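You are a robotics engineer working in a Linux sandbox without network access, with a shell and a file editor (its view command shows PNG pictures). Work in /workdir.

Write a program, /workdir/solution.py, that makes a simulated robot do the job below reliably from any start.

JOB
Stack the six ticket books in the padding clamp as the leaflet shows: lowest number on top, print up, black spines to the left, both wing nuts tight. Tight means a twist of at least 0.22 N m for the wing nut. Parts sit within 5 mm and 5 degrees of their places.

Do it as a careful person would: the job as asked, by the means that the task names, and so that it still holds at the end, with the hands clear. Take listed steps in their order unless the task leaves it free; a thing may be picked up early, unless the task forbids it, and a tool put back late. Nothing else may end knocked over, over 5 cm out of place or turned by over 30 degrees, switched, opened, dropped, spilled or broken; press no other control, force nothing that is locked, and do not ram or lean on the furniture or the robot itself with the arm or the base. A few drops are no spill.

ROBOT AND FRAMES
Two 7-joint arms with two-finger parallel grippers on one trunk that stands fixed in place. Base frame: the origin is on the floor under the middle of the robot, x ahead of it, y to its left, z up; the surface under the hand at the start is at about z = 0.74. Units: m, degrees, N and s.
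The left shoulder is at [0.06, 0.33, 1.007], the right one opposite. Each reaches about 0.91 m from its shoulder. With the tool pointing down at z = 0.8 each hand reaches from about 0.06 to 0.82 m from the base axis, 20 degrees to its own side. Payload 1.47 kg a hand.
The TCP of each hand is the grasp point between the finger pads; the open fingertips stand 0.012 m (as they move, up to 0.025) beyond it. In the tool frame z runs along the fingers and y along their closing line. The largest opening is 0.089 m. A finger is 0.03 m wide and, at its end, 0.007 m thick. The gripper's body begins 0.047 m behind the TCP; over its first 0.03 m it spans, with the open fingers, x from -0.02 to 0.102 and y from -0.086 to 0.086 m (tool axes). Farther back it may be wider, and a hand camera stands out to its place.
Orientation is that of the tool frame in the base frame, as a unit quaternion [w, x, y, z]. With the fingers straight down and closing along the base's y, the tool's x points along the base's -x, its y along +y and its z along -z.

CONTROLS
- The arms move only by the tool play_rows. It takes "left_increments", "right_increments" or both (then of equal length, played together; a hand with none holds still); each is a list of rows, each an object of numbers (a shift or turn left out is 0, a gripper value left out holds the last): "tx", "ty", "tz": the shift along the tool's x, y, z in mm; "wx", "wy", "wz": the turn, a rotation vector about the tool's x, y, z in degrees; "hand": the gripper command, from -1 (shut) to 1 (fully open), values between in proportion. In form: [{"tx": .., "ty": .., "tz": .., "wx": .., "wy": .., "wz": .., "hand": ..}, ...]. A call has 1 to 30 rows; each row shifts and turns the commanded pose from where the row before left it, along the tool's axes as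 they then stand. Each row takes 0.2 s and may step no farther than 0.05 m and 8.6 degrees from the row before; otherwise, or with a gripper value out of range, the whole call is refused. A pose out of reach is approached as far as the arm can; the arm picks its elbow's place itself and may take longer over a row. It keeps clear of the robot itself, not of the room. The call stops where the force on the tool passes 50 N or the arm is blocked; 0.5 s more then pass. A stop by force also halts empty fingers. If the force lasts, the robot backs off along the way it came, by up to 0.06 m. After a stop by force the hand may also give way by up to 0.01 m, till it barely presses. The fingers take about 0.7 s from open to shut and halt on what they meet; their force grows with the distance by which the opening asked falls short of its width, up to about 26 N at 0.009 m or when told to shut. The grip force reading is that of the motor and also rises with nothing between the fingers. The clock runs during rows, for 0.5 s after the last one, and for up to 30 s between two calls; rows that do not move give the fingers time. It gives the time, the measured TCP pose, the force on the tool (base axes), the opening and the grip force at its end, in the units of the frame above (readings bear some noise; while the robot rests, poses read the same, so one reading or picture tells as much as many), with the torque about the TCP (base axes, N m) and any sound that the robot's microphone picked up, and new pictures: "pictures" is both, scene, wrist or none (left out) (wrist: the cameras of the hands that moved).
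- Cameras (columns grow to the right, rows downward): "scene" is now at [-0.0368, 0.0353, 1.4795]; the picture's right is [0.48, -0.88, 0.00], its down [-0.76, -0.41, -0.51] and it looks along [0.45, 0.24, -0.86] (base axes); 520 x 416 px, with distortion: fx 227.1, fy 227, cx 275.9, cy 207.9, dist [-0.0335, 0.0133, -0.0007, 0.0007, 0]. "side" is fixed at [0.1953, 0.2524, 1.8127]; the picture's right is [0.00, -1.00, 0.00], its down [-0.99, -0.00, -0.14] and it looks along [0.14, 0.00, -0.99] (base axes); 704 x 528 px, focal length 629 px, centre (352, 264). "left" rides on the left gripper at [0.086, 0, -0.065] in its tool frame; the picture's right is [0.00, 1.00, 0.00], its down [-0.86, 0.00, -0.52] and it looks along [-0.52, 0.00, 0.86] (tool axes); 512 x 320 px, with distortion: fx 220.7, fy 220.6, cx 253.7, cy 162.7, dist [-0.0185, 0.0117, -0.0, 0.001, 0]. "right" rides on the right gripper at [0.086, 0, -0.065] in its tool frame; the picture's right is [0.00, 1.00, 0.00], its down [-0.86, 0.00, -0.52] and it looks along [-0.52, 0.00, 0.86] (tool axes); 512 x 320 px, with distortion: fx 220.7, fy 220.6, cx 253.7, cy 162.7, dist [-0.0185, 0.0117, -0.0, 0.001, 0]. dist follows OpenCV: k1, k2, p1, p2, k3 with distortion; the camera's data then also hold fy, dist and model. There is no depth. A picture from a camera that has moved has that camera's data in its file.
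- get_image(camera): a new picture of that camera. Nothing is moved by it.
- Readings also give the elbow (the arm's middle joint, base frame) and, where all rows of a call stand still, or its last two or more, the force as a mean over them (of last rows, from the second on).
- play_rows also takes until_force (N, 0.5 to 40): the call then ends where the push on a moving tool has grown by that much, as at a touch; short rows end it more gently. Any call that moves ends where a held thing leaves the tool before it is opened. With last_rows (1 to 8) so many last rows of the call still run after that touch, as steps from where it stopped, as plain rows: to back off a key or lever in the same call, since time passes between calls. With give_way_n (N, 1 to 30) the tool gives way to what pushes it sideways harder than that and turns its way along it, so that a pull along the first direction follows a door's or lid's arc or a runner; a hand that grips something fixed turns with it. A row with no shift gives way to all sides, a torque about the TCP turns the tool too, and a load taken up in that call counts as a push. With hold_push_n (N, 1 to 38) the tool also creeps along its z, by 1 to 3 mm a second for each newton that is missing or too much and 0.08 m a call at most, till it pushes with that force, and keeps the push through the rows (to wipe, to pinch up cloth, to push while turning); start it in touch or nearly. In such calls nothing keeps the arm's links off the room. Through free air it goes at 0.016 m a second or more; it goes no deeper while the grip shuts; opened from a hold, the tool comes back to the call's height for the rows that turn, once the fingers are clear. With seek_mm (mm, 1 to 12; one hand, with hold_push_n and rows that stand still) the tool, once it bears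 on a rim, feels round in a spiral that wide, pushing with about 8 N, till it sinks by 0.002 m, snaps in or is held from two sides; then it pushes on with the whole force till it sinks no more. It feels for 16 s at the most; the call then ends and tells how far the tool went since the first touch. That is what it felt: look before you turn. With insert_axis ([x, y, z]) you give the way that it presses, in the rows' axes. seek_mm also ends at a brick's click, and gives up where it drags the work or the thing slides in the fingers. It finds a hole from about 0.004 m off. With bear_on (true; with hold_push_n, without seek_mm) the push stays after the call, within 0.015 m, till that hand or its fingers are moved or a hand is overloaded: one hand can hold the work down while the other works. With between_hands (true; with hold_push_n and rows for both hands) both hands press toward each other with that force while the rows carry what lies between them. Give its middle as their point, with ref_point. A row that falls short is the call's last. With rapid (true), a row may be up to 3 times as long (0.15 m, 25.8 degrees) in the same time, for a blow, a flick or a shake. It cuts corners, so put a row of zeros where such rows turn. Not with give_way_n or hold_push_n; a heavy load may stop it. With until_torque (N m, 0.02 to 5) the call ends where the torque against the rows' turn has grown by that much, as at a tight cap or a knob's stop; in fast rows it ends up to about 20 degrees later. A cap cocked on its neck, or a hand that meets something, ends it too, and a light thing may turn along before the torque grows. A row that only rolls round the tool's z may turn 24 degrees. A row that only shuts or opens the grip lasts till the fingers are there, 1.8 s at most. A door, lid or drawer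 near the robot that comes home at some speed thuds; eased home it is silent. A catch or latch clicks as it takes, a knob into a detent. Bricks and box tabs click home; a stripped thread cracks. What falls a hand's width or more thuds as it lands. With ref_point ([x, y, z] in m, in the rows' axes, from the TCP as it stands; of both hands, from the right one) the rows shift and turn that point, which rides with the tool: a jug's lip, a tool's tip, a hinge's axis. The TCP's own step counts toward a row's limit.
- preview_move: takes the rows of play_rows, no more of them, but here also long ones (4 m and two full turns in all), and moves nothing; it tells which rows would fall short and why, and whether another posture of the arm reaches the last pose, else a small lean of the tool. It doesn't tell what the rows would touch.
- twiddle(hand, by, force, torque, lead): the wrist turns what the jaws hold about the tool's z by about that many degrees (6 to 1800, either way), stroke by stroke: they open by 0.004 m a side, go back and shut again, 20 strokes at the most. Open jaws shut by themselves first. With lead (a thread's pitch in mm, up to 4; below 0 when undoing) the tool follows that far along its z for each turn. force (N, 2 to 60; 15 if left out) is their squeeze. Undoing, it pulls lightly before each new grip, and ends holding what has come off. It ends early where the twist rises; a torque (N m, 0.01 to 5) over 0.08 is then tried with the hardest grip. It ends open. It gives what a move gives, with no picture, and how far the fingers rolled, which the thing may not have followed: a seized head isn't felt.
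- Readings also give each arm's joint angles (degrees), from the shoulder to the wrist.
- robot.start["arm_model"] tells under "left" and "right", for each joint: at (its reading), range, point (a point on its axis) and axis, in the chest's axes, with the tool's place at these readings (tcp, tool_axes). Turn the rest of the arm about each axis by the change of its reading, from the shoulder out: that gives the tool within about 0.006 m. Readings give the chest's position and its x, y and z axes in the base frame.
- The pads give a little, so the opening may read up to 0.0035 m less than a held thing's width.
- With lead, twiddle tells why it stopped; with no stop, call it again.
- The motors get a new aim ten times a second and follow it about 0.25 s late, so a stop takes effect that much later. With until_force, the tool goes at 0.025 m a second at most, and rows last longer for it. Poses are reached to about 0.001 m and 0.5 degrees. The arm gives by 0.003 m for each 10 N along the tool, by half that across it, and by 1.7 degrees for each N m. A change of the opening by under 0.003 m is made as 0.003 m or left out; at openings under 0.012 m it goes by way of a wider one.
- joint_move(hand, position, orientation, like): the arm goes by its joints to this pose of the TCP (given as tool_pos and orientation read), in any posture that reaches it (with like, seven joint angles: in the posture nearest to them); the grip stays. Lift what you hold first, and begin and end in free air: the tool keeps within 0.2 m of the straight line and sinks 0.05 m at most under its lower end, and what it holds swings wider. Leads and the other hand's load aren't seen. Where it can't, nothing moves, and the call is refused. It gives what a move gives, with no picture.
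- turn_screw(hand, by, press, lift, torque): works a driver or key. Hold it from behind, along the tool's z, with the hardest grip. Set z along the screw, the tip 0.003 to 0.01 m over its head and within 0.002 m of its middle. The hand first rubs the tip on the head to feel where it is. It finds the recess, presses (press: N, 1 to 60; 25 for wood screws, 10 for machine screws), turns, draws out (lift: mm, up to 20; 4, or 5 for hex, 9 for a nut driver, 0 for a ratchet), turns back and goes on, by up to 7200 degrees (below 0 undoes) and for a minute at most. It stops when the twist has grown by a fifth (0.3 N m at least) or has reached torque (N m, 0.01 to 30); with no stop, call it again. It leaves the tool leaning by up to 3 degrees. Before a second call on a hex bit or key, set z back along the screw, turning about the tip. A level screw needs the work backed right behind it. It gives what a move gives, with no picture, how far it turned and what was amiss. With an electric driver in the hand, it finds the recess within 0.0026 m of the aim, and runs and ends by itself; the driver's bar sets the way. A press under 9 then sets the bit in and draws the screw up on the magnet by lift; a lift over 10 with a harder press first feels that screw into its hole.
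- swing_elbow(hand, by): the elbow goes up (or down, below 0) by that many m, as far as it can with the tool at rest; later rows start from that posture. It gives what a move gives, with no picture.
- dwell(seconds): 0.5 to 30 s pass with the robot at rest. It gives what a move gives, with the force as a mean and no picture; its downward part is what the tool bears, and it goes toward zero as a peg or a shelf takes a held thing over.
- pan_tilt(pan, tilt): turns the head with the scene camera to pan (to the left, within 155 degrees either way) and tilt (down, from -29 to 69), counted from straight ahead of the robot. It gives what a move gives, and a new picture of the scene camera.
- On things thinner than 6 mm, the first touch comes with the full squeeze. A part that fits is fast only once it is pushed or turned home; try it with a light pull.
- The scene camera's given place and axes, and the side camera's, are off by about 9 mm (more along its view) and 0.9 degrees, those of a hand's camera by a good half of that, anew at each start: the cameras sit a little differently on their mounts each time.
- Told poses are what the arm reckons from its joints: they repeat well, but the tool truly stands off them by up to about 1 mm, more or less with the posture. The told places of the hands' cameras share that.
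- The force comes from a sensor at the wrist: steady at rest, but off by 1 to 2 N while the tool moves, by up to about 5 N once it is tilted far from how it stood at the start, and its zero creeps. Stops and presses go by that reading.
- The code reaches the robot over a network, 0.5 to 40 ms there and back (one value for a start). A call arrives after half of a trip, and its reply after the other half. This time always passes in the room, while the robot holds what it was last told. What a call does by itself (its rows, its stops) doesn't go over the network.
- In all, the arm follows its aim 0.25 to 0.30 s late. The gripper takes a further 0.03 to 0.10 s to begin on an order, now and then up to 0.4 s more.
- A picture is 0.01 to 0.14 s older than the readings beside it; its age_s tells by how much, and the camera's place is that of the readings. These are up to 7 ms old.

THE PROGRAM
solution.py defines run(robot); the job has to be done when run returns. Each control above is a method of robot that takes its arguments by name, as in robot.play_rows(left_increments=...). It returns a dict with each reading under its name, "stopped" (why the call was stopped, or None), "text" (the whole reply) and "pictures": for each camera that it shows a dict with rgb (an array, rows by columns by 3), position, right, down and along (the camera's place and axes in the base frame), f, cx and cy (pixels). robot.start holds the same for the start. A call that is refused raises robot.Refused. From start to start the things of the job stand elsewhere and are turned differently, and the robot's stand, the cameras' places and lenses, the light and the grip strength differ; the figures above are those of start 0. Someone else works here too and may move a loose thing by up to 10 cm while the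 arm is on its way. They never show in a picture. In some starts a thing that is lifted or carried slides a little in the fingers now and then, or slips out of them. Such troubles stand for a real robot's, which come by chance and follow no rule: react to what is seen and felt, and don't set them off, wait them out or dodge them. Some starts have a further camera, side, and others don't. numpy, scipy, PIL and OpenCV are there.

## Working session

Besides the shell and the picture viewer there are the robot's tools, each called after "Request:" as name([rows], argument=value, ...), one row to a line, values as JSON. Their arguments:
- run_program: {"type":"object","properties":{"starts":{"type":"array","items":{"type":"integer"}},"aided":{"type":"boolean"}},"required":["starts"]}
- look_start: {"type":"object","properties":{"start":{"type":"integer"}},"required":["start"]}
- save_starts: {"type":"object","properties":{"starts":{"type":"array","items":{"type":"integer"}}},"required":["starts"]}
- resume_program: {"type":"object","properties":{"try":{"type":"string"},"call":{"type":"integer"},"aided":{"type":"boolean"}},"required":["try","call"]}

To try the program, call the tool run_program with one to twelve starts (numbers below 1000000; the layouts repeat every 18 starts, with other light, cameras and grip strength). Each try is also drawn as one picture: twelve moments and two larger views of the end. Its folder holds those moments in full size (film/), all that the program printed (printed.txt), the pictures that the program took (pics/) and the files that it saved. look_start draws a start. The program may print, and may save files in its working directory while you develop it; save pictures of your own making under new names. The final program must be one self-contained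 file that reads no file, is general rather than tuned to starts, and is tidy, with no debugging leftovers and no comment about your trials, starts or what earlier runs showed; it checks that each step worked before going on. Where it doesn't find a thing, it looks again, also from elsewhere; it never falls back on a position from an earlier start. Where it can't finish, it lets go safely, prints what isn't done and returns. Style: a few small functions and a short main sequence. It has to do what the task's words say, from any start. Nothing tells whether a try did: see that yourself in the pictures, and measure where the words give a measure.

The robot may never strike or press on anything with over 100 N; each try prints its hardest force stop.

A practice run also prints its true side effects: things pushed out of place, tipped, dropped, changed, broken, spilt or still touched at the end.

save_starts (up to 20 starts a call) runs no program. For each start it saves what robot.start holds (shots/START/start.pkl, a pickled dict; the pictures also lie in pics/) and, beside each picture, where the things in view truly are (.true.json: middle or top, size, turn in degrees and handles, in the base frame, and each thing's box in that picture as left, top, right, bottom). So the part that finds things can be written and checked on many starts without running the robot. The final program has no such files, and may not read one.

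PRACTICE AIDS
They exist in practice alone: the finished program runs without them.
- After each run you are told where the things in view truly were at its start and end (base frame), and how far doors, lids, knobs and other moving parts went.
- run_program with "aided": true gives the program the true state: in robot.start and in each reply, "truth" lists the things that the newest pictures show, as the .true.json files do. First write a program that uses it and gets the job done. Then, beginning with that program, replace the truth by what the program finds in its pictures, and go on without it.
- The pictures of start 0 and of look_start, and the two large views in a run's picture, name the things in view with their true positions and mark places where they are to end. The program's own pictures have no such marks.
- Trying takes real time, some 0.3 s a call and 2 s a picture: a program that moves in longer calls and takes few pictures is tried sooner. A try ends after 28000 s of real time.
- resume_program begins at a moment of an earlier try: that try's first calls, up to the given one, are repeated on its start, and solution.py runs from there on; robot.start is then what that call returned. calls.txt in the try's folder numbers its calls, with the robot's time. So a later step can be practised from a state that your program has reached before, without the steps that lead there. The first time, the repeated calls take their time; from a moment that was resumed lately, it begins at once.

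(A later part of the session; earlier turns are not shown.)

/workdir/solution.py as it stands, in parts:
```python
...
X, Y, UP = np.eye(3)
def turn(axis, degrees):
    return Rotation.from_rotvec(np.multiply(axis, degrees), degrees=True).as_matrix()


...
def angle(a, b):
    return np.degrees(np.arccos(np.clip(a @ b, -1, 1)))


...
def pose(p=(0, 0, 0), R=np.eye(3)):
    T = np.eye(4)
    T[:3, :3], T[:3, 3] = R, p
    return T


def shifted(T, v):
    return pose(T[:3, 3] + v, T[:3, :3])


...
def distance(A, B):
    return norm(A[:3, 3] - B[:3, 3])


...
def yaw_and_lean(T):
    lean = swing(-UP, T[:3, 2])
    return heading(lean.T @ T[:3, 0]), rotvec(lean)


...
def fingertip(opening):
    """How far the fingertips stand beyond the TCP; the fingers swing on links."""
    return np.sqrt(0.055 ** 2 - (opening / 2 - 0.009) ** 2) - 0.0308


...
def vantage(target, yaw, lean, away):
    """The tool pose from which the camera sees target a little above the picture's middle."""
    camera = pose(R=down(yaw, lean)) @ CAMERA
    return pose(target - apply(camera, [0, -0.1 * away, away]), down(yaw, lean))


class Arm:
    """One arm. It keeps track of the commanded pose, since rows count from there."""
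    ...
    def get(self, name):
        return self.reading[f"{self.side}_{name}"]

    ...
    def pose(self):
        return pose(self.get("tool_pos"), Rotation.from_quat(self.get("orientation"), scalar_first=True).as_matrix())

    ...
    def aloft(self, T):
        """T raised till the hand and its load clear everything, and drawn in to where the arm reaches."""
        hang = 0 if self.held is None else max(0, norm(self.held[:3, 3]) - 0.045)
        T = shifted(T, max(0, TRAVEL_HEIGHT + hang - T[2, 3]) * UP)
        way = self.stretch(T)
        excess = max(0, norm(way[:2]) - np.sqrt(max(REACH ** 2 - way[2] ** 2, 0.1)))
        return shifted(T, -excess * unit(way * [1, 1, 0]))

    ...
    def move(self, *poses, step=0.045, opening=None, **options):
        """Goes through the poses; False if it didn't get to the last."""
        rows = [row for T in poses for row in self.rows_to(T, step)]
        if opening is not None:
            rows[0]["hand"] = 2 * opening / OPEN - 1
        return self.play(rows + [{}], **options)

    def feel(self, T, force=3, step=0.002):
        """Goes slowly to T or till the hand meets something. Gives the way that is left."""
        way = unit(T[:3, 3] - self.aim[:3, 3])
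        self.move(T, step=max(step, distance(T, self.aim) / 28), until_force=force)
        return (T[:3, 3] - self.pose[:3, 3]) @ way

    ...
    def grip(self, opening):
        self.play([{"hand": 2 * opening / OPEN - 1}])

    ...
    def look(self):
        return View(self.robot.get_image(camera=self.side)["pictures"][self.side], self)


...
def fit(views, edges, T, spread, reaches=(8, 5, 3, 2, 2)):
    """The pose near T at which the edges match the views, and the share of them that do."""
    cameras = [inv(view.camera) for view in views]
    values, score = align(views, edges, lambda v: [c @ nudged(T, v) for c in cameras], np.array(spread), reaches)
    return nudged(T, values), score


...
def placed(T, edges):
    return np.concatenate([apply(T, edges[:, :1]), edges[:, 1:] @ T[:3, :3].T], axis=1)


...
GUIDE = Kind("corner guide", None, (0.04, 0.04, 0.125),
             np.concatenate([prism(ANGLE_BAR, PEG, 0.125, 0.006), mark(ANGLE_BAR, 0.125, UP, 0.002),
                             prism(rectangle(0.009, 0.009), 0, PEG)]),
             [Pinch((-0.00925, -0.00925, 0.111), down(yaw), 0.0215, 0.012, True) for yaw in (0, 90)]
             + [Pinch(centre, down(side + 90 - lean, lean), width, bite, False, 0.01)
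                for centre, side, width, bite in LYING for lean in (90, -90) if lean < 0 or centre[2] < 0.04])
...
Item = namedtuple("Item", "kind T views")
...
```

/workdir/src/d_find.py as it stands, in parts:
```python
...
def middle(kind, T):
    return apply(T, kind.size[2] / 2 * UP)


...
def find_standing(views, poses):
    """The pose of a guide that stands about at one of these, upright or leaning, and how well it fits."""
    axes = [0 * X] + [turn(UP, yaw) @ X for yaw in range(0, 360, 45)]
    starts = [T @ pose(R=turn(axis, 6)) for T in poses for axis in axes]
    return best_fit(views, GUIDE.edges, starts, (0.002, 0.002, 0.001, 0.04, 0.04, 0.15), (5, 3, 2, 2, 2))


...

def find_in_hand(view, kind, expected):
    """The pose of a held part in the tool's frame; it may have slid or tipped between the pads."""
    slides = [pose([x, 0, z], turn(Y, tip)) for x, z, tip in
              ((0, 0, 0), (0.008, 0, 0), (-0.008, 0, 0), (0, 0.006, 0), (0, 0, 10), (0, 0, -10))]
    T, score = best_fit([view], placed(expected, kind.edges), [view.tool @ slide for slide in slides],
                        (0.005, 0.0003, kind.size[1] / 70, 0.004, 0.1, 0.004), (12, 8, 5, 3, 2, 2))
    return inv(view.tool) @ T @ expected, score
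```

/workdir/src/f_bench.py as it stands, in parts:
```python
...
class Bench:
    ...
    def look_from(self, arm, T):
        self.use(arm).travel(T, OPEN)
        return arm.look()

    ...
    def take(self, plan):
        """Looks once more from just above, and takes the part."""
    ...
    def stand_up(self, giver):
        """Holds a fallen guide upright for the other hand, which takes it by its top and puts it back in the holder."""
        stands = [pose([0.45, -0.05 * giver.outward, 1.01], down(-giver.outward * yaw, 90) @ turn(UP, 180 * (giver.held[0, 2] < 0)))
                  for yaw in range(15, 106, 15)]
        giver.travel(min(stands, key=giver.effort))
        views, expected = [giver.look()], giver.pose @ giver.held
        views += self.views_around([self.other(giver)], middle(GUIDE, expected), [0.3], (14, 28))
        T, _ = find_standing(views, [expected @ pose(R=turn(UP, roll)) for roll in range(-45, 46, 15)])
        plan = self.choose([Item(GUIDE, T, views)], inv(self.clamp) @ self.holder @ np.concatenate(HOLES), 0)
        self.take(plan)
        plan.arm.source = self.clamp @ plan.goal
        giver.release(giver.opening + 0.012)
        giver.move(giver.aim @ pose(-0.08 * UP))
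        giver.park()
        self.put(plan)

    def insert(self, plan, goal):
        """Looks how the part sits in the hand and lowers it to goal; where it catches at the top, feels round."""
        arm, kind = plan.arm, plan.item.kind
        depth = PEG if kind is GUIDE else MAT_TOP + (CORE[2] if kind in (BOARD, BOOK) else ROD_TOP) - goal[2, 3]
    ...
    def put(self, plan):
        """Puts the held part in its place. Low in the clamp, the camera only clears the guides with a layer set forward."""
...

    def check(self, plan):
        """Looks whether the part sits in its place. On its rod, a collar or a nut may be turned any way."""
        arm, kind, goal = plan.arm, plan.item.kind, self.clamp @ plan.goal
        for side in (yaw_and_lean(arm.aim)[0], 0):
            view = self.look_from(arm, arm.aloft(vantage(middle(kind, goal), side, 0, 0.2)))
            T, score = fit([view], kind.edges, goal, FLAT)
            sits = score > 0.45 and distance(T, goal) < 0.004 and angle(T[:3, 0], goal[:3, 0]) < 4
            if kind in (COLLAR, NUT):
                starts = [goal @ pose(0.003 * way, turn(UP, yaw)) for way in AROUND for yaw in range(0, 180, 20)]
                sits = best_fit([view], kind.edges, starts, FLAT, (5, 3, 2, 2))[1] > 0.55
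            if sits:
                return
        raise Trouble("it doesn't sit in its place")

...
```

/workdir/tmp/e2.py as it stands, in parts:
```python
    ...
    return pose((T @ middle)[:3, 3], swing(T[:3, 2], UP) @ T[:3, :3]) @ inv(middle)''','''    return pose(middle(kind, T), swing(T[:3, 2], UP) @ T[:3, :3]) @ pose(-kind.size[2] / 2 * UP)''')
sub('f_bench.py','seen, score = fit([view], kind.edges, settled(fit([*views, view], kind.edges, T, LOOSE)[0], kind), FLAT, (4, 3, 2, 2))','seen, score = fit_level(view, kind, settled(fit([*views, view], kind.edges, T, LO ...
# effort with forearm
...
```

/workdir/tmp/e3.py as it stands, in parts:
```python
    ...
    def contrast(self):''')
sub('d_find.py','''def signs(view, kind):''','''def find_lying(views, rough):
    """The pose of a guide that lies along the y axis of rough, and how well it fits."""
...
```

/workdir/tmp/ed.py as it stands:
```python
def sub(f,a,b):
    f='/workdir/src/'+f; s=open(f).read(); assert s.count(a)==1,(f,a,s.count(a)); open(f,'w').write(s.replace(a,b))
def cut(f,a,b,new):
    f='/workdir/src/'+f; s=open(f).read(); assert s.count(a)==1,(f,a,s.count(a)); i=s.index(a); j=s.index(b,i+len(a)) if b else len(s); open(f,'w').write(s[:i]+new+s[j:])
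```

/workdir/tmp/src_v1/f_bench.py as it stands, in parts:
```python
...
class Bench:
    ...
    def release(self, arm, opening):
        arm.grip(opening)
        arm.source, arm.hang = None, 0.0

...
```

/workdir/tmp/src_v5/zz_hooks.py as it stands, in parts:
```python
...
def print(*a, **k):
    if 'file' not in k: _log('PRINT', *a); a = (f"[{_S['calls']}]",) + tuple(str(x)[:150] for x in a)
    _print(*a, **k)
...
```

View /workdir/tmp/a.png

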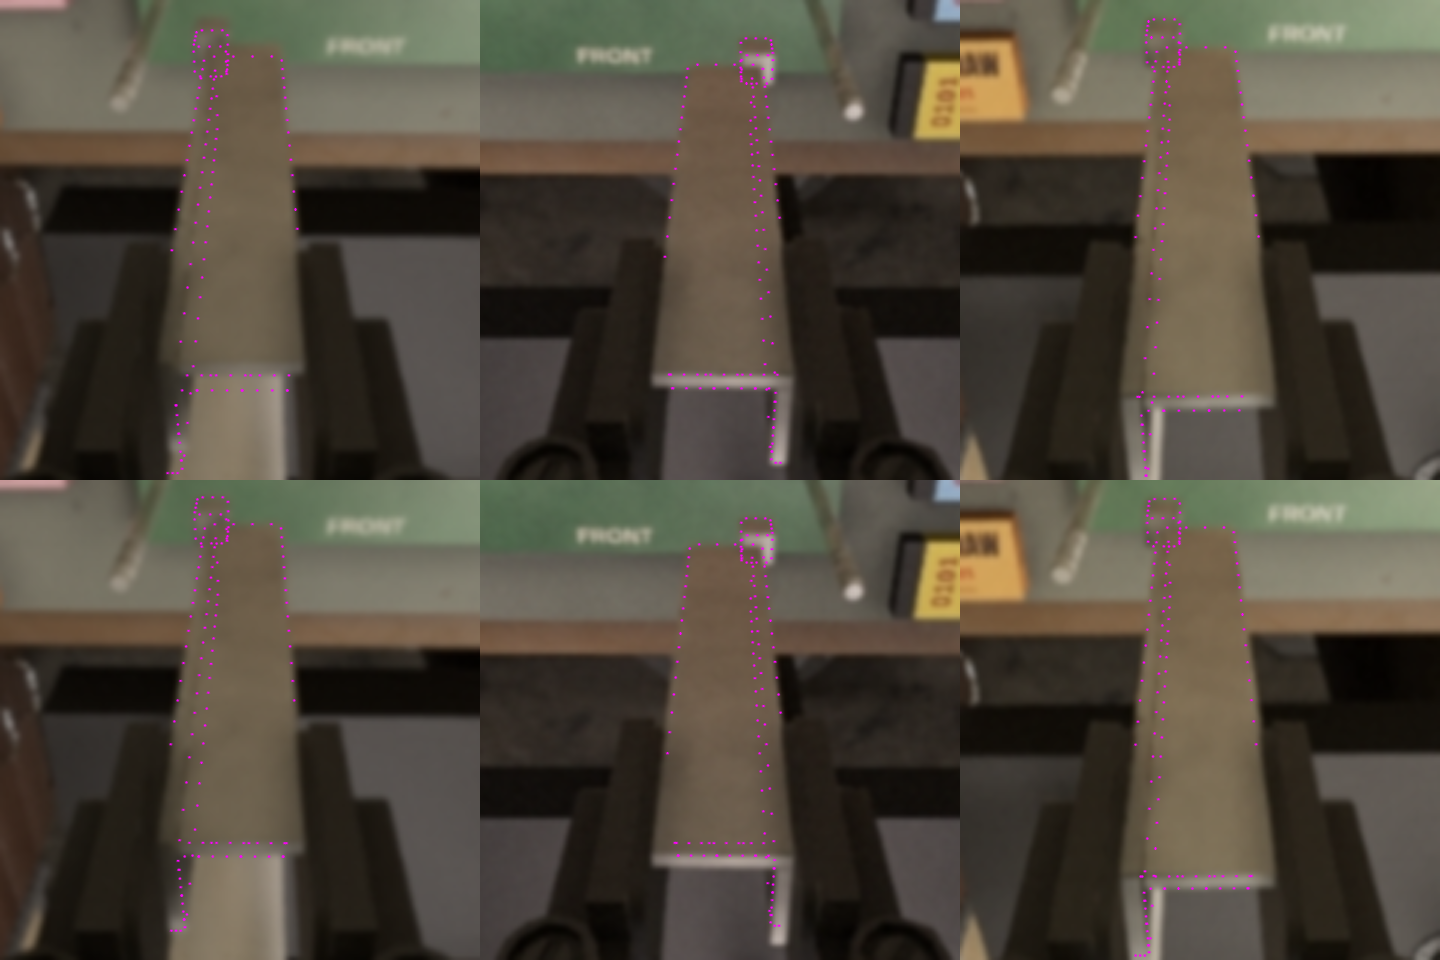

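```bash
cd /workdir/tmp && cat > e1.py <<'EOF'
from ed import *
cut('d_find.py','def find_in_hand(',None,'''def find_in_hand(view, kind, expected):
    """The pose of a held part in the tool's frame. It may have slid or tipped between the pads; the less, the likelier."""
    slides = [pose([x, 0, z], turn(Y, tip)) for x, z, tip in
              ((0, 0, 0), (0.008, 0, 0), (-0.008, 0, 0), (0, 0.006, 0), (0, 0, 10), (0, 0, -10))]
    edges, spread = placed(expected, kind.edges), (0.005, 0.0003, kind.size[1] / 70, 0.004, 0.1, 0.004)
    fits = [fit([view], edges, view.tool @ slide, spread, reaches) for slide in slides for reaches in ((4, 3, 2, 2), (12, 8, 5, 3, 2, 2))]
    return max(((inv(view.tool) @ T @ expected, score) for T, score in fits),
               key=lambda found: found[1] - min(20 * distance(found[0], expected), 0.12))
''')
sub('f_bench.py','''    def check(self, plan):''','''    def straighten(self, plan):
        """Looks at a guide in its socket; if it leans or stands high, takes it again and seats it."""
        arm, goal = plan.arm, self.clamp @ plan.goal
        for _ in range(3):
            views = [self.look_from(arm, arm.aloft(vantage(middle(GUIDE, goal), yaw_and_lean(arm.aim)[0], 0, 0.2)))]
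            T, score = find_standing(views, [goal, shifted(goal, 0.006 * UP)])
            if score < 0.5 or (angle(T[:3, 2], UP) < 2 and distance(T, goal) < 0.003):
                return
            self.take(plan._replace(item=Item(GUIDE, T, views)))
            arm.feel(goal @ inv(arm.held), 10)
            arm.release(plan.pinch.opening)

    def check(self, plan):''')
sub('f_bench.py','''        self.put(plan)
        self.check(plan)
''','''        self.put(plan)
        if kind is GUIDE:
            self.straighten(plan)
        self.check(plan)
''')
EOF
python e1.py; cd ..; python build.py final; cat >> solution.py <<'EOF'


def run(robot):
    r = robot.dwell(seconds=0.5)
    robot.start = dict(r, arm_model={"left": {"point": [[0.06, 0.33, 0]]}})
    arm = Arm(robot, "left")
    show = lambda t: print(t, (arm.pose[:3, 3] * 1e3).round(1), "tip", round((arm.pose[2, 3] - fingertip(arm.opening)) * 1e3, 1), arm.opening, arm.get("wrist_force"), arm.get("finger_force"))
    show("start"); tool = arm.aim @ pose(0.06 * UP)
    arm.move(tool @ pose(-0.03 * UP)); print(arm.feel(tool, 4)); show("felt")
    arm.move(arm.aim @ pose(-0.002 * UP)); show("backed")
    arm.grip(0.07); show("spread"); arm.grip(0.06); show("again")
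    print(arm.feel(tool, 4)); show("felt")
    arm.look()
EOF
```

```text
1259 lines
```

Request:
resume_program(try="039_start103", call=163)

```text
start 103: the program ran to its end; ended at 279 s after 8 calls; force stops 0; side effects: pp book3 is still touched; picture: runs/040_start103/film.png
truly, at the start (base frame, m): corner guide middle [0.573, 0.097, 0.819], turned -90.0 degrees; corner guide middle [0.573, 0.027, 0.819], turned -90.0 degrees; orange ticket book middle [0.344, 0.53, 0.76], turned -90.0 degrees; blue ticket book middle [0.474, 0.075, 0.76], turned -9.0 degrees; green ticket book middle [0.501, 0.53, 0.76], turned -90.0 degrees; pink ticket book middle [0.422, 0.53, 0.76], turned -90.0 degrees; yellow ticket book middle [0.344, 0.05, 0.76], turned -90.0 degrees; white ticket book middle [0.58, 0.53, 0.76], turned -90.0 degrees; pressing board middle [0.579, -0.088, 0.758], turned 165.0 degrees; pressing board middle [0.52, 0.29, 0.758], turned -90.0 degrees; top bar middle [0.581, 0.29, 0.758], turned -90.0 degrees; steel collar middle [0.615, 0.635, 0.756], turned -136.0 degrees; steel collar middle [0.329, -0.072, 0.756], turned 83.0 degrees; wing nut middle [0.414, 0.658, 0.763], turned -154.0 degrees; wing nut middle [0.423, -0.079, 0.763], turned 77.0 degrees; padding clamp base middle [0.417, 0.29, 0.839], turned -90.0 degrees
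truly, at the end (base frame, m): corner guide middle [0.438, 0.225, 0.823], turned -90.0 degrees; corner guide middle [0.438, 0.355, 0.823], turned 1.0 degrees; orange ticket book middle [0.355, 0.496, 0.76], turned -90.0 degrees; blue ticket book middle [0.474, 0.075, 0.76], turned -9.0 degrees; green ticket book middle [0.501, 0.53, 0.76], turned -90.0 degrees; pink ticket book middle [0.423, 0.53, 0.76], turned -89.0 degrees; yellow ticket book middle [0.344, 0.05, 0.76], turned -90.0 degrees; white ticket book middle [0.58, 0.53, 0.76], turned -90.0 degrees; pressing board middle [0.416, 0.29, 0.78], turned -89.0 degrees; pressing board middle [0.52, 0.29, 0.758], turned -90.0 degrees; top bar middle [0.581, 0.29, 0.758], turned -90.0 degrees; steel collar middle [0.615, 0.635, 0.756], turned -136.0 degrees; steel collar middle [0.329, -0.072, 0.756], turned 83.0 degrees; wing nut middle [0.414, 0.658, 0.763], turned -154.0 degrees; wing nut middle [0.423, -0.079, 0.763], turned 77.0 degrees; padding clamp base middle [0.417, 0.29, 0.839], turned -90.0 degrees
start [355.3 486.6 835.4] tip 815.3 0.0599 [0.1, -0.4, -0.3] 0.0
0.005801340653862957
felt [355.9 487.2 781.2] tip 761.1 0.0599 [0.6, 0.1, 0.7] 1.0
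backed [354.9 486.7 783.4] tip 763.3 0.0599 [0.2, -0.6, -0.6] 0.1
spread [355.  486.8 783.5] tip 765.8 0.07 [0.2, -0.5, -0.5] 0.1
again [355.  486.8 783.5] tip 763.4 0.0599 [0.4, -0.6, -0.5] 0.0
0.005677754917691095
felt [355.7 486.5 781.1] tip 761.0 0.0599 [-0.5, -0.6, 1.4] 0.1
```

```bash
cd /workdir && ls && cat src/f_bench.py
```

```text
body.py
build.py
exp_lib.py
lib0.py
pics
runs
shots
solution.py
src
start0
tmp


# ---------------------------------------------------------------- the work

CORE = (0.062, 0.15, 0.134)  # the guides and the stack between them
RODS = (0.04, 0.256, ROD_TOP + 0.012)  # the rods and what sits on them
OVERVIEWS = ((-0.06, 0, 0, 28, 0.48), (-0.05, 0.22, 0, 28, 0.42), (-0.05, -0.22, 0, 28, 0.42),
             (0.06, 0, 90, 28, 0.42), (0.06, 0, -90, 28, 0.42), (-0.16, 0, 0, 20, 0.5))
TIGHT, EMPTY = 0.36, 0.001  # the twist to reach, in N m, and the opening of fingers shut on nothing


class Bench:
    """The two arms and what is known of the things before them."""

    def __init__(self, robot):
        self.robot, self.arms, self.active = robot, [Arm(robot, side) for side in ("left", "right")], None
        self.clamp, self.mat, self.holder, self.items = None, None, None, []
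        self.barred = False  # whether the top bar is on the rods

    def use(self, arm):
        """Takes the other arm out of this one's way, unless it holds something out to it."""
        if arm is not self.active and self.other(arm).held is None:
            self.other(arm).park()
        self.active = arm
        return arm

    def other(self, arm):
        return self.arms[arm is self.arms[0]]

    def look_from(self, arm, T):
        self.use(arm).travel(T, OPEN)
        return arm.look()

    def overviews(self, centre, first=0):
        """Views of the mat around centre, one after another."""
        for x, y, *how in np.roll(OVERVIEWS, -first, axis=0):
            target = apply(centre, [x, y, 0.012])
            yield self.look_from(self.arms[int(target[1] < 0)], vantage(target, *how))

    def obstacles(self, but=np.zeros(3)):
        """Boxes around the things on the mat, but for those around that point."""
        boxes = [(self.clamp, size) for size in (BASE.size, CORE, RODS)]
        boxes += [(self.holder, HOLDER.size)] if self.holder is not None else []
        boxes += [(item.T, item.kind.size) for item in self.items]
        return [box for box in boxes if outside(but, *box) > 0]

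    def effort(self, arm, tool):
        """The arm's effort, and much more where its forearm comes near the rods."""
        return arm.effort(tool) + np.exp(min((0.07 - outside(arm.forearm(tool), self.clamp, RODS).min()) / 0.005, 12))

    def hindrance(self, tool, opening, boxes):
        """The hand's crowding, and some more where it comes into the slope of the leaflet behind the mat."""
        slope = self.mat @ pose([0.175, 0, 0], turn(Y, 36)) @ pose(0.2 * X)
        return crowding(tool, opening, boxes) + min(0.8, crowding(tool, opening, [(slope, (0.4, 0.6, 0.4))]))

    def views_around(self, arms, target, aways, leans):
        """Views of target from these distances, from sides as different as there is room for."""
        def cost(arm, tool):
            alike = sum(np.exp(-norm(rotvec(view.tool[:3, :3].T @ tool[:3, :3])) / 60) for view in views)
            return self.effort(arm, tool) + self.hindrance(tool, OPEN, self.obstacles(target)) + 3 * alike + (arm is not self.active)

        views = []
        for away in aways:
            options = [(arm, vantage(target, yaw, lean, away)) for arm in arms for yaw in range(0, 360, 30) for lean in leans]
            views.append(self.look_from(*min(options, key=lambda option: cost(*option))))
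        return views

    def measure_mount(self, arm):
        """Measures on the clamp how the arm's camera is mounted. False if the views don't agree."""
        views = self.views_around([arm], apply(self.clamp, 0.05 * UP), (0.3, 0.3, 0.42, 0.3), (0, 25, 50))
        starts = [shifted(self.clamp, 0.008 * way) for way in AROUND]
        mount, clamp, score = max((calibrate(views, start) for start in starts), key=lambda found: found[2])
        if score > 0.5:
            arm.mount, self.clamp = mount, clamp
        return score > 0.5

    def survey(self):
        """Finds the clamp, beginning where the head looks, calibrates both hands' cameras on it, and finds the mat under it."""
        head = self.robot.start["pictures"]["scene"]
        gaze = np.add(head["position"], np.multiply(head["along"], (TABLE - head["position"][2]) / head["along"][2]))
        for view in self.overviews(pose(gaze + 0.05 * X)):
            self.clamp = self.mat = next(iter(find_slabs(view, BASE, MAT_TOP)), None)
            if self.clamp is not None and all(self.measure_mount(arm) for arm in self.arms):
                break
        else:
            raise Trouble("the clamp is not to be seen")
        shifts = box_points([-0.09, -0.12, 0], [0.09, 0.12, 0], 0.021)[::2] - MAT.size[2] * UP
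        starts = [self.clamp @ pose(shift) for shift in shifts]
        self.mat = best_fit([next(self.overviews(self.clamp))], MAT.edges, starts, FLAT, (10, 6, 3, 2, 2))[0]

    def sight_clamp(self, view):
        """Measures the clamp's pose anew."""
        clamp, score = find_clamp(view, [shifted(self.clamp, 0.003 * way) for way in AROUND], self.barred)
        if score < 0.5:
            starts = [shifted(T, 0.008 * way) for T in [clamp] + outlines(view, BASE, MAT_TOP) for way in AROUND]
            clamp, score = find_clamp(view, starts, self.barred)
        if score > 0.4:
            self.clamp = clamp
        return score > 0.4

    def near_mat(self, margin):
        """The region of the grid up to that far beyond the mat's edges."""
        return outside(GRID, *column(self.mat, MAT.size)) < margin

    def spot_guides(self, view):
        """The guides that stand in their holder, else one that has fallen."""
        holders = find_slabs(view, HOLDER, MAT_TOP, self.near_mat(-0.003), 0.1) + [self.holder] * (self.holder is not None)
        if not holders:
            return []
        views = self.views_around(self.arms, apply(holders[0], 0.07 * UP), (0.3, 0.28), (14, 28))
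        holder, score = best_fit(views, HOLDER.edges, holders, FLAT)
        guides = [Item(GUIDE, T, views) for T, match in (find_standing(views, holder @ hole) for hole in HOLES) if match > 0.45]
        if guides or score > 0.5:
            self.holder = holder
        return guides if guides or self.holder is None else self.spot_fallen(view.without([block(self.clamp, CORE)]))

    def spot_fallen(self, view):
        """The best match for a guide among the streaks of steel on the mat."""
        best, items = 0.5, []
        for rough in rectangles(view.at(view.steel(), GRID + 0.77 * UP) * self.near_mat(0.05), (0.021, 0.12), 3):
            views = self.views_around(self.arms, apply(rough, 0.77 * UP), (0.28, 0.24, 0.22), (0, 20))
            T, score = find_lying(views, shifted(rough, 0.77 * UP))
            if score > best and middle(GUIDE, T)[2] > MAT_TOP:
                best, items = score, [Item(GUIDE, T, views)]
            if best > 0.6:
                break
        return items

    def spot_slabs(self, view, kind, level, number):
        """The flat parts of a kind on the mat, else on the stack. Books are read from near, the likeliest by colour first."""
        on_stack = outside(GRID + (MAT_TOP + 0.05) * UP, self.clamp, np.add(CORE, 0.06)) < 0
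        stacked = [Item(kind, T, [view]) for T in find_slabs(view, kind, level, on_stack)]
        items = [item for item in self.items if item.kind is kind]
        if kind is not BOOK:
            return items or stacked
        for item in sorted(items + stacked, key=lambda item: -view.at(view.painted([NUMBERS[number]]), face(kind, item.T)).mean()):
            views = [view] + self.views_around(self.arms, apply(item.T, [0, 0.02, 0.016]), [0.2], [15])
            T = best_fit(views, kind.edges, propped(kind, item.T), LOOSE)[0]
            if read_number(views[1], T) == number:
                return [Item(kind, settled(T, kind), views)]
        return []

    def spot_small(self, view, kind):
        """The best match, seen from near, among what seem to be collars or nuts."""
        view = view.without(block(*box, 0.004) for box in self.obstacles())
        weight = 0.5 * self.near_mat(0.02) + 0.5 * self.near_mat(0.12)
        spots = {other.name: [GRID[cell] + MAT_TOP * UP for cell in peaks_of(signs(view, other) * weight, 0.12)]
                 for other in (COLLAR, NUT)}
        self.items += [Item(NUT, pose(spot), []) for spot in spots[NUT.name][:2]]
        best, items = 0.47, []
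        for spot in spots[kind.name][:5]:
            views = self.views_around(self.arms, spot + 0.004 * UP, (0.26, 0.19, 0.16), [0])
            T, score = find_attitude(views, kind, spot + 0.002 * UP)
            if score > best:
                best, items = score, [Item(kind, settled(T, kind), views)]
            if best > (0.62 if kind is COLLAR else 0.5):
                break
        return items

    def find(self, kind, level, number, first):
        """The loose parts of a kind, and the overview in which they showed."""
        for view in self.overviews(self.mat, first):
            self.sight_clamp(view)
            self.mat = fit([view], MAT.edges, self.mat, FLAT)[0]
            around = view.without([block(self.clamp, CORE)])
            self.items = [Item(other, T, [view]) for other in (BOARD, BOOK, BAR) if kind not in (COLLAR, NUT)
                          for T in find_slabs(around, other, MAT_TOP, self.near_mat(0.15))]
            items = (self.spot_guides(view) if kind is GUIDE else self.spot_small(view, kind) if kind in (COLLAR, NUT)
                     else self.spot_slabs(view, kind, level, number))
            if items:
                return items, view
        raise Trouble("it is not to be seen")

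    def options(self, item, places):
        """Every plan for bringing the item to one of the places."""
        kind, boxes = item.kind, self.obstacles(middle(item.kind, item.T))
        for pinch, tool, hold in grasps(kind, item.T, self.mat):
            held = inv(tool) @ item.T
            cost = self.hindrance(tool, pinch.opening, boxes) + 10 * np.exp(min(-hold / 0.0007, 12))
            cost += 2 * abs(tool[2, 1]) * lies(item)
            for arm in (arm for arm in self.arms if arm.held is None):
                taking = cost + self.effort(arm, tool) + 0.05 * (arm is not self.active)
                if kind is not GUIDE or lies(item):
                    yield Plan(taking + 1.3 + landing(kind, pinch, held)[0], arm, item, pinch, held, None)
                for goal in (place @ pose(R=turn(UP, yaw)) for place in places for yaw in kind.turns if pinch.final):
                    yield Plan(taking + self.effort(arm, self.clamp @ goal @ inv(held)), arm, item, pinch, held, goal)

    def choose(self, items, places, whim):
        """The best plan that the arm can follow; whim lets chance have a say."""
        plans = [plan for item in items for plan in self.options(item, places) if plan.cost < 300]
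        for plan in sorted(plans, key=lambda plan: plan.cost + whim * RANDOM.random())[:40]:
            ends = [plan.item.T] + ([] if plan.goal is None else [self.clamp @ plan.goal])
            if all(self.use(plan.arm).can_reach(T @ inv(plan.held)) for T in ends):
                return plan
        raise Trouble("the hand can't get at it")

    def take(self, plan):
        """Looks once more from just above, and takes the part."""
        arm, (kind, T, views), pinch = plan.arm, plan.item, plan.pinch
        self.use(arm).travel(T @ inv(plan.held) @ pose(-0.06 * UP), pinch.opening)
        view = arm.look()
        seen, score = fit_level(view, kind, settled(fit([*views, view], kind.edges, T, LOOSE)[0], kind))
        if score < 0.4 or norm(middle(kind, seen) - middle(kind, T)) > 0.012:
            raise Trouble("it is not where it was")
        tool = clear_of_mat(seen @ inv(plan.held), pinch, self.mat)
        arm.move(tool @ pose(-0.03 * UP))
        if arm.feel(tool, 4) > 0.005:
            raise Trouble("something is in the fingers' way")
        held = inv(arm.pose) @ seen
        arm.grip(0)
        if arm.opening < EMPTY or abs(arm.opening + 0.0015 - pinch.width) > 0.004:
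            raise Trouble("the fingers missed it")
        arm.held, arm.source = held, seen

    def let_go(self):
        """Puts back what a hand still holds, opens it and raises it."""
        arm = self.active
        if arm.held is not None:
            arm.grip(0)
        if arm.held is not None and arm.opening > EMPTY:
            tool = arm.source @ inv(arm.held)
            arm.move(arm.aloft(arm.aim), arm.aloft(tool), shifted(tool, 0.03 * UP))
            if arm.feel(tool) > 0.008:
                arm.seek(4)
        arm.release(min(max(arm.opening + 0.01, 0.04), OPEN))
        arm.move(arm.aloft(shifted(arm.aim, 0.05 * UP)))
        if self.other(arm).held is not None:
            self.use(self.other(arm))
            self.let_go()

    def set_aside(self, plan, view):
        """Sets the held part down, as level as can be, on a bare spot of the mat with room for the fingers."""
        def cost(T):
            tool, room = T @ inv(held), apply(pose([*T[:2, 3], MAT_TOP], turn(UP, heading(T[:3, 0]))), patch)
            bare = np.maximum(view.at(mat, room[None]), outside(room, old, kind.size) < 0.004).mean()
            return (self.effort(arm, tool) + self.hindrance(tool, pinch.opening, boxes) + 5 * abs(distance(T, self.clamp) - 0.2)
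                    + 20 * (1 - bare) + np.exp(-clearance(room, columns) / 0.005))

        arm, (kind, old, _), pinch, held = plan.arm, plan.item, plan.pinch, plan.arm.held
        boxes, lean = self.obstacles(middle(kind, old)), landing(kind, pinch, held)[1]
        mat, columns = view.painted(["mat"]), [column(*box) for box in boxes]
        patch = block(pose(), [*np.maximum(np.add(kind.size[:2], [0.05, 0.02]), 0.09), 0], gap=0.012)[::2]
        turned = [pose(R=down(yaw, lean) @ held[:3, :3]) for yaw in (90, -90, 0)]
        spots = apply(self.mat, box_points([-0.12, -0.35, MAT.size[2]], [0.12, 0.35, MAT.size[2]], 0.025)[::2])
        lowest = (np.r_[apply(held, kind.edges[:, 0]), finger(pinch.width)] - held[:3, 3]) @ down(0, lean)[2]
        tool = min((shifted(T, spot - lowest.min() * UP) for T in turned for spot in spots), key=cost) @ inv(held)
        arm.travel(shifted(tool, 0.03 * UP))
        if arm.feel(shifted(tool, -0.001 * UP), 2.5) > 0.012:
            raise Trouble("something is in the way on the mat")
        arm.release(pinch.opening)
        arm.move(arm.aim @ pose(-0.04 * UP))

    def stand_up(self, giver):
        """Holds a fallen guide upright for the other hand, which takes it by its top and puts it back in the holder."""
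        stands = [pose([0.45, -0.05 * giver.outward, 1.01], down(-giver.outward * yaw, 90) @ turn(UP, 180 * (giver.held[0, 2] < 0)))
                  for yaw in range(15, 106, 15)]
        giver.travel(min(stands, key=giver.effort))
        views, expected = [giver.look()], giver.pose @ giver.held
        views += self.views_around([self.other(giver)], middle(GUIDE, expected), [0.3], (14, 28))
        T, _ = find_standing(views, [expected @ pose(R=turn(UP, roll)) for roll in range(-45, 46, 15)])
        plan = self.choose([Item(GUIDE, T, views)], inv(self.clamp) @ self.holder @ np.concatenate(HOLES), 0)
        self.take(plan)
        plan.arm.source = self.clamp @ plan.goal
        giver.release(giver.opening + 0.012)
        giver.move(giver.aim @ pose(-0.08 * UP))
        giver.park()
        self.put(plan)

    def insert(self, plan, goal):
        """Looks how the part sits in the hand and lowers it to goal; where it catches at the top, feels round."""
        arm, kind = plan.arm, plan.item.kind
        depth = PEG if kind is GUIDE else MAT_TOP + (CORE[2] if kind in (BOARD, BOOK) else ROD_TOP) - goal[2, 3]
        for _ in range(6):
            arm.travel(arm.aloft(goal @ inv(arm.held)))
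            held, score = find_in_hand(arm.look(), kind, arm.held)
            arm.held = held if score > 0.3 else arm.held
            slid = depth > 0.04 and norm((arm.held - plan.held)[:2, 3]) > 0.0025
            if slid or arm.opening < plan.pinch.width / 2 or angle(arm.held[:3, 2], plan.held[:3, 2]) > (25 if kind is GUIDE else 8):
                raise Trouble("it has slid in the fingers")
            tool = shifted(goal, -0.002 * UP) @ inv(arm.held)
            arm.move(shifted(tool, (depth + 0.008) * UP))
            if arm.feel(tool, 2, 0.001) > (0.005 if kind is GUIDE else max(0.005, depth - 0.002)):
                arm.seek(4)
            left = arm.pose[2, 3] - tool[2, 3]
            if left < (0.009 if depth > 0.018 else 0.005):
                if kind is GUIDE:
                    arm.move(shifted(tool, left * UP))
                return
        raise Trouble("it doesn't go in")

    def push_home(self, arm, level):
        """Pushes the top layer back against the guides with the outside of a finger."""
        x = apply(inv(self.clamp), arm.aim[:3, 3])[0]
        height = level + 0.003 + fingertip(0.06)
        before, behind = (shifted(arm.aim, self.clamp[:3, :3] @ [end - x, 0, height - arm.aim[2, 3]]) for end in (-0.085, -0.072))
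        arm.move(shifted(arm.aim, 0.025 * UP), shifted(before, 0.022 * UP), before, step=0.02)
        arm.feel(behind, 6)
        arm.move(before)

    def put(self, plan):
        """Puts the held part in its place. Low in the clamp, the camera only clears the guides with a layer set forward."""
        arm, goal, layer = plan.arm, self.clamp @ plan.goal, plan.item.kind in (BOARD, BOOK)
        low = layer and goal[2, 3] < 0.81
        try:
            self.insert(plan, shifted(goal, -(0.01 if low else 0.001 * layer) * self.clamp[:3, 0]))
        except Trouble:
            if layer or arm.opening > EMPTY:  # a part that has left the fingers may yet be in its place
                raise
        arm.release(plan.pinch.opening)
        if low:
            self.push_home(arm, goal[2, 3])

    def straighten(self, plan):
        """Looks at a guide in its socket; if it leans or stands high, takes it again and seats it."""
        arm, goal = plan.arm, self.clamp @ plan.goal
        for _ in range(3):
            views = [self.look_from(arm, arm.aloft(vantage(middle(GUIDE, goal), yaw_and_lean(arm.aim)[0], 0, 0.2)))]
            T, score = find_standing(views, [goal, shifted(goal, 0.006 * UP)])
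            if score < 0.5 or (angle(T[:3, 2], UP) < 2 and distance(T, goal) < 0.003):
                return
            self.take(plan._replace(item=Item(GUIDE, T, views)))
            arm.feel(goal @ inv(arm.held), 10)
            arm.release(plan.pinch.opening)

    def check(self, plan):
        """Looks whether the part sits in its place. On its rod, a collar or a nut may be turned any way."""
        arm, kind, goal = plan.arm, plan.item.kind, self.clamp @ plan.goal
        for side in (yaw_and_lean(arm.aim)[0], 0):
            view = self.look_from(arm, arm.aloft(vantage(middle(kind, goal), side, 0, 0.2)))
            T, score = fit([view], kind.edges, goal, FLAT)
            sits = score > 0.45 and distance(T, goal) < 0.004 and angle(T[:3, 0], goal[:3, 0]) < 4
            if kind in (COLLAR, NUT):
                starts = [goal @ pose(0.003 * way, turn(UP, yaw)) for way in AROUND for yaw in range(0, 180, 20)]
                sits = best_fit([view], kind.edges, starts, FLAT, (5, 3, 2, 2))[1] > 0.55
            if sits:
                return
        raise Trouble("it doesn't sit in its place")

    def bring(self, kind, places, number, failures):
        """Brings a part to one of the places and gives that place, or None if it only laid it out for a better grip."""
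        items, view = self.find(kind, MAT_TOP + places[0][2, 3], number, failures // 2)
        plan = self.choose(items, places, 0.3 * failures)
        if plan.goal is None:
            self.take(plan)
            if kind is GUIDE:
                self.stand_up(plan.arm)
            else:
                self.set_aside(plan, view)
            return None
        yaw = yaw_and_lean(self.clamp @ plan.goal @ inv(plan.held))[0]
        if not self.sight_clamp(self.look_from(plan.arm, vantage(apply(self.clamp, 0.07 * UP), yaw, 0, 0.29))):
            raise Trouble("the clamp is not where it was")
        self.take(plan)
        self.put(plan)
        if kind is GUIDE:
            self.straighten(plan)
        self.check(plan)
        return plan.goal

    def install(self, kind, places, number=None):
        """Fills each of the places, given in the clamp's frame, with a part of this kind; after trouble it starts afresh."""
        failures = 0
        for _ in range(16 * len(places)):
            try:
                filled = self.bring(kind, places, number, failures)
                if filled is not None:
                    places, failures = [place for place in places if distance(place, filled) > 0.01], 0
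            except (Trouble, self.robot.Refused) as trouble:
                print(f"Trouble with the {kind.name}: {trouble}.")
                failures += 1
                self.let_go()
            if not places or failures > 7:
                break
        if places:
            raise Trouble(f"the {kind.name} could not be put in its place")
        self.barred |= kind is BAR

    def sight_nut(self, arm, seat):
        """The pose of the nut on the rod above this seat, seen from two sides. The clamp may have shifted."""
        for side in (-20, 0, 20):
            self.sight_clamp(self.look_from(arm, vantage(apply(self.clamp, 0.07 * UP), side - 40, 0, 0.29)))
            views = [self.look_from(arm, vantage(apply(self.clamp @ seat, 0.01 * UP), side + yaw, 0, 0.18)) for yaw in (-40, 60)]
            shifts = box_points([-0.005, -0.005, 0], [0.005, 0.005, 0.005], 0.003)
            starts = [self.clamp @ seat @ pose(shift, turn(UP, yaw)) for shift in shifts for yaw in range(0, 180, 20)]
            nut, score = best_fit(views, NUT.edges, starts, (0.002, 0.002, 0.003, 0.01, 0.01, 0.2), (5, 3, 2, 2))
            if score > 0.5:
                return nut
        raise Trouble("a wing nut is not on its rod")

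    def wind(self, arm, nut, strokes):
        """Turns a nut down by that many half turns at most, with the fingers astride its wings. True once it is tight."""
        centre = nut[:3, 3] + (0.0135 + fingertip(0.012)) * UP
        end = arm.bearing(pose(centre, down(0))) - 100
        start = end + 170 + wrap(heading(nut[:3, 0]) - end - 170, 180)
        arm.travel(pose(centre + 0.015 * UP, down(start)), 0.05)
        for stroke in range(strokes):
            if stroke:
                start = end + 180
                arm.roll(arm.yaw - start)
            arm.move(pose(centre - stroke * PITCH / 2 * UP, down(start)))
            zero = arm.get("torque")[2]
            arm.grip(0.012)
            stopped = not arm.roll(start - end + 16, 7, until_torque=0.12)
            for _ in range(30 * stopped):
                if arm.get("torque")[2] - zero < TIGHT:
                    arm.roll(1)
            twist = arm.get("torque")[2] - zero
            arm.grip(0.05)
            if stopped:
                break
        return twist >= TIGHT

    def tighten(self, seats):
        """Runs the nuts down by turns, to keep the bar level, till the one, the other and the one again hold the twist."""
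        arm = min(self.arms, key=lambda arm: max(arm.effort(self.clamp @ seat @ pose(R=down(0))) for seat in seats))
        tight = []
        for seat in seats * 16:
            nut = self.sight_nut(arm, seat)
            rise = nut[2, 3] - (self.clamp @ seat)[2, 3]
            tight.append(self.wind(arm, nut, int(np.clip(rise / (PITCH / 2), 1, 6))) and rise < 0.004)
            if tight[-3:] == [True] * 3:
                return
        raise Trouble("the wing nuts don't get tight")


def steps():
    """The leaflet's steps: each kind of part with its places in the clamp's frame."""
    yield GUIDE, [pose([*SOCKET * [1, side], PLATE - PEG], turn(UP, yaw)) for side, yaw in ((1, 0), (-1, -90))]
    level = PLATE
    for kind, number in [(BOARD, None), *((BOOK, number) for number in sorted(NUMBERS, reverse=True)), (BOARD, None), (BAR, None)]:
        yield kind, [pose(level * UP)], number
        level += kind.size[2]
    yield COLLAR, [pose([0, y, level]) for y in (ROD_Y, -ROD_Y)]
    yield NUT, [pose([0, y, ROD_TOP - 0.005]) for y in (ROD_Y, -ROD_Y)]


def run(robot):
    bench, left = Bench(robot), list(steps())
    try:
        bench.survey()
        while left:
            bench.install(*left[0])
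            left.pop(0)
        bench.tighten([pose([0, y, SEAT]) for y in (ROD_Y, -ROD_Y)])
        print("The books are stacked in the clamp and both wing nuts are tight.")
    except Exception as trouble:
        print(f"Stopped: {trouble}. Not done: {', '.join([step[0].name for step in left] + ['tightening the nuts'])}.")
        bench.let_go()
    bench.active.park()
```

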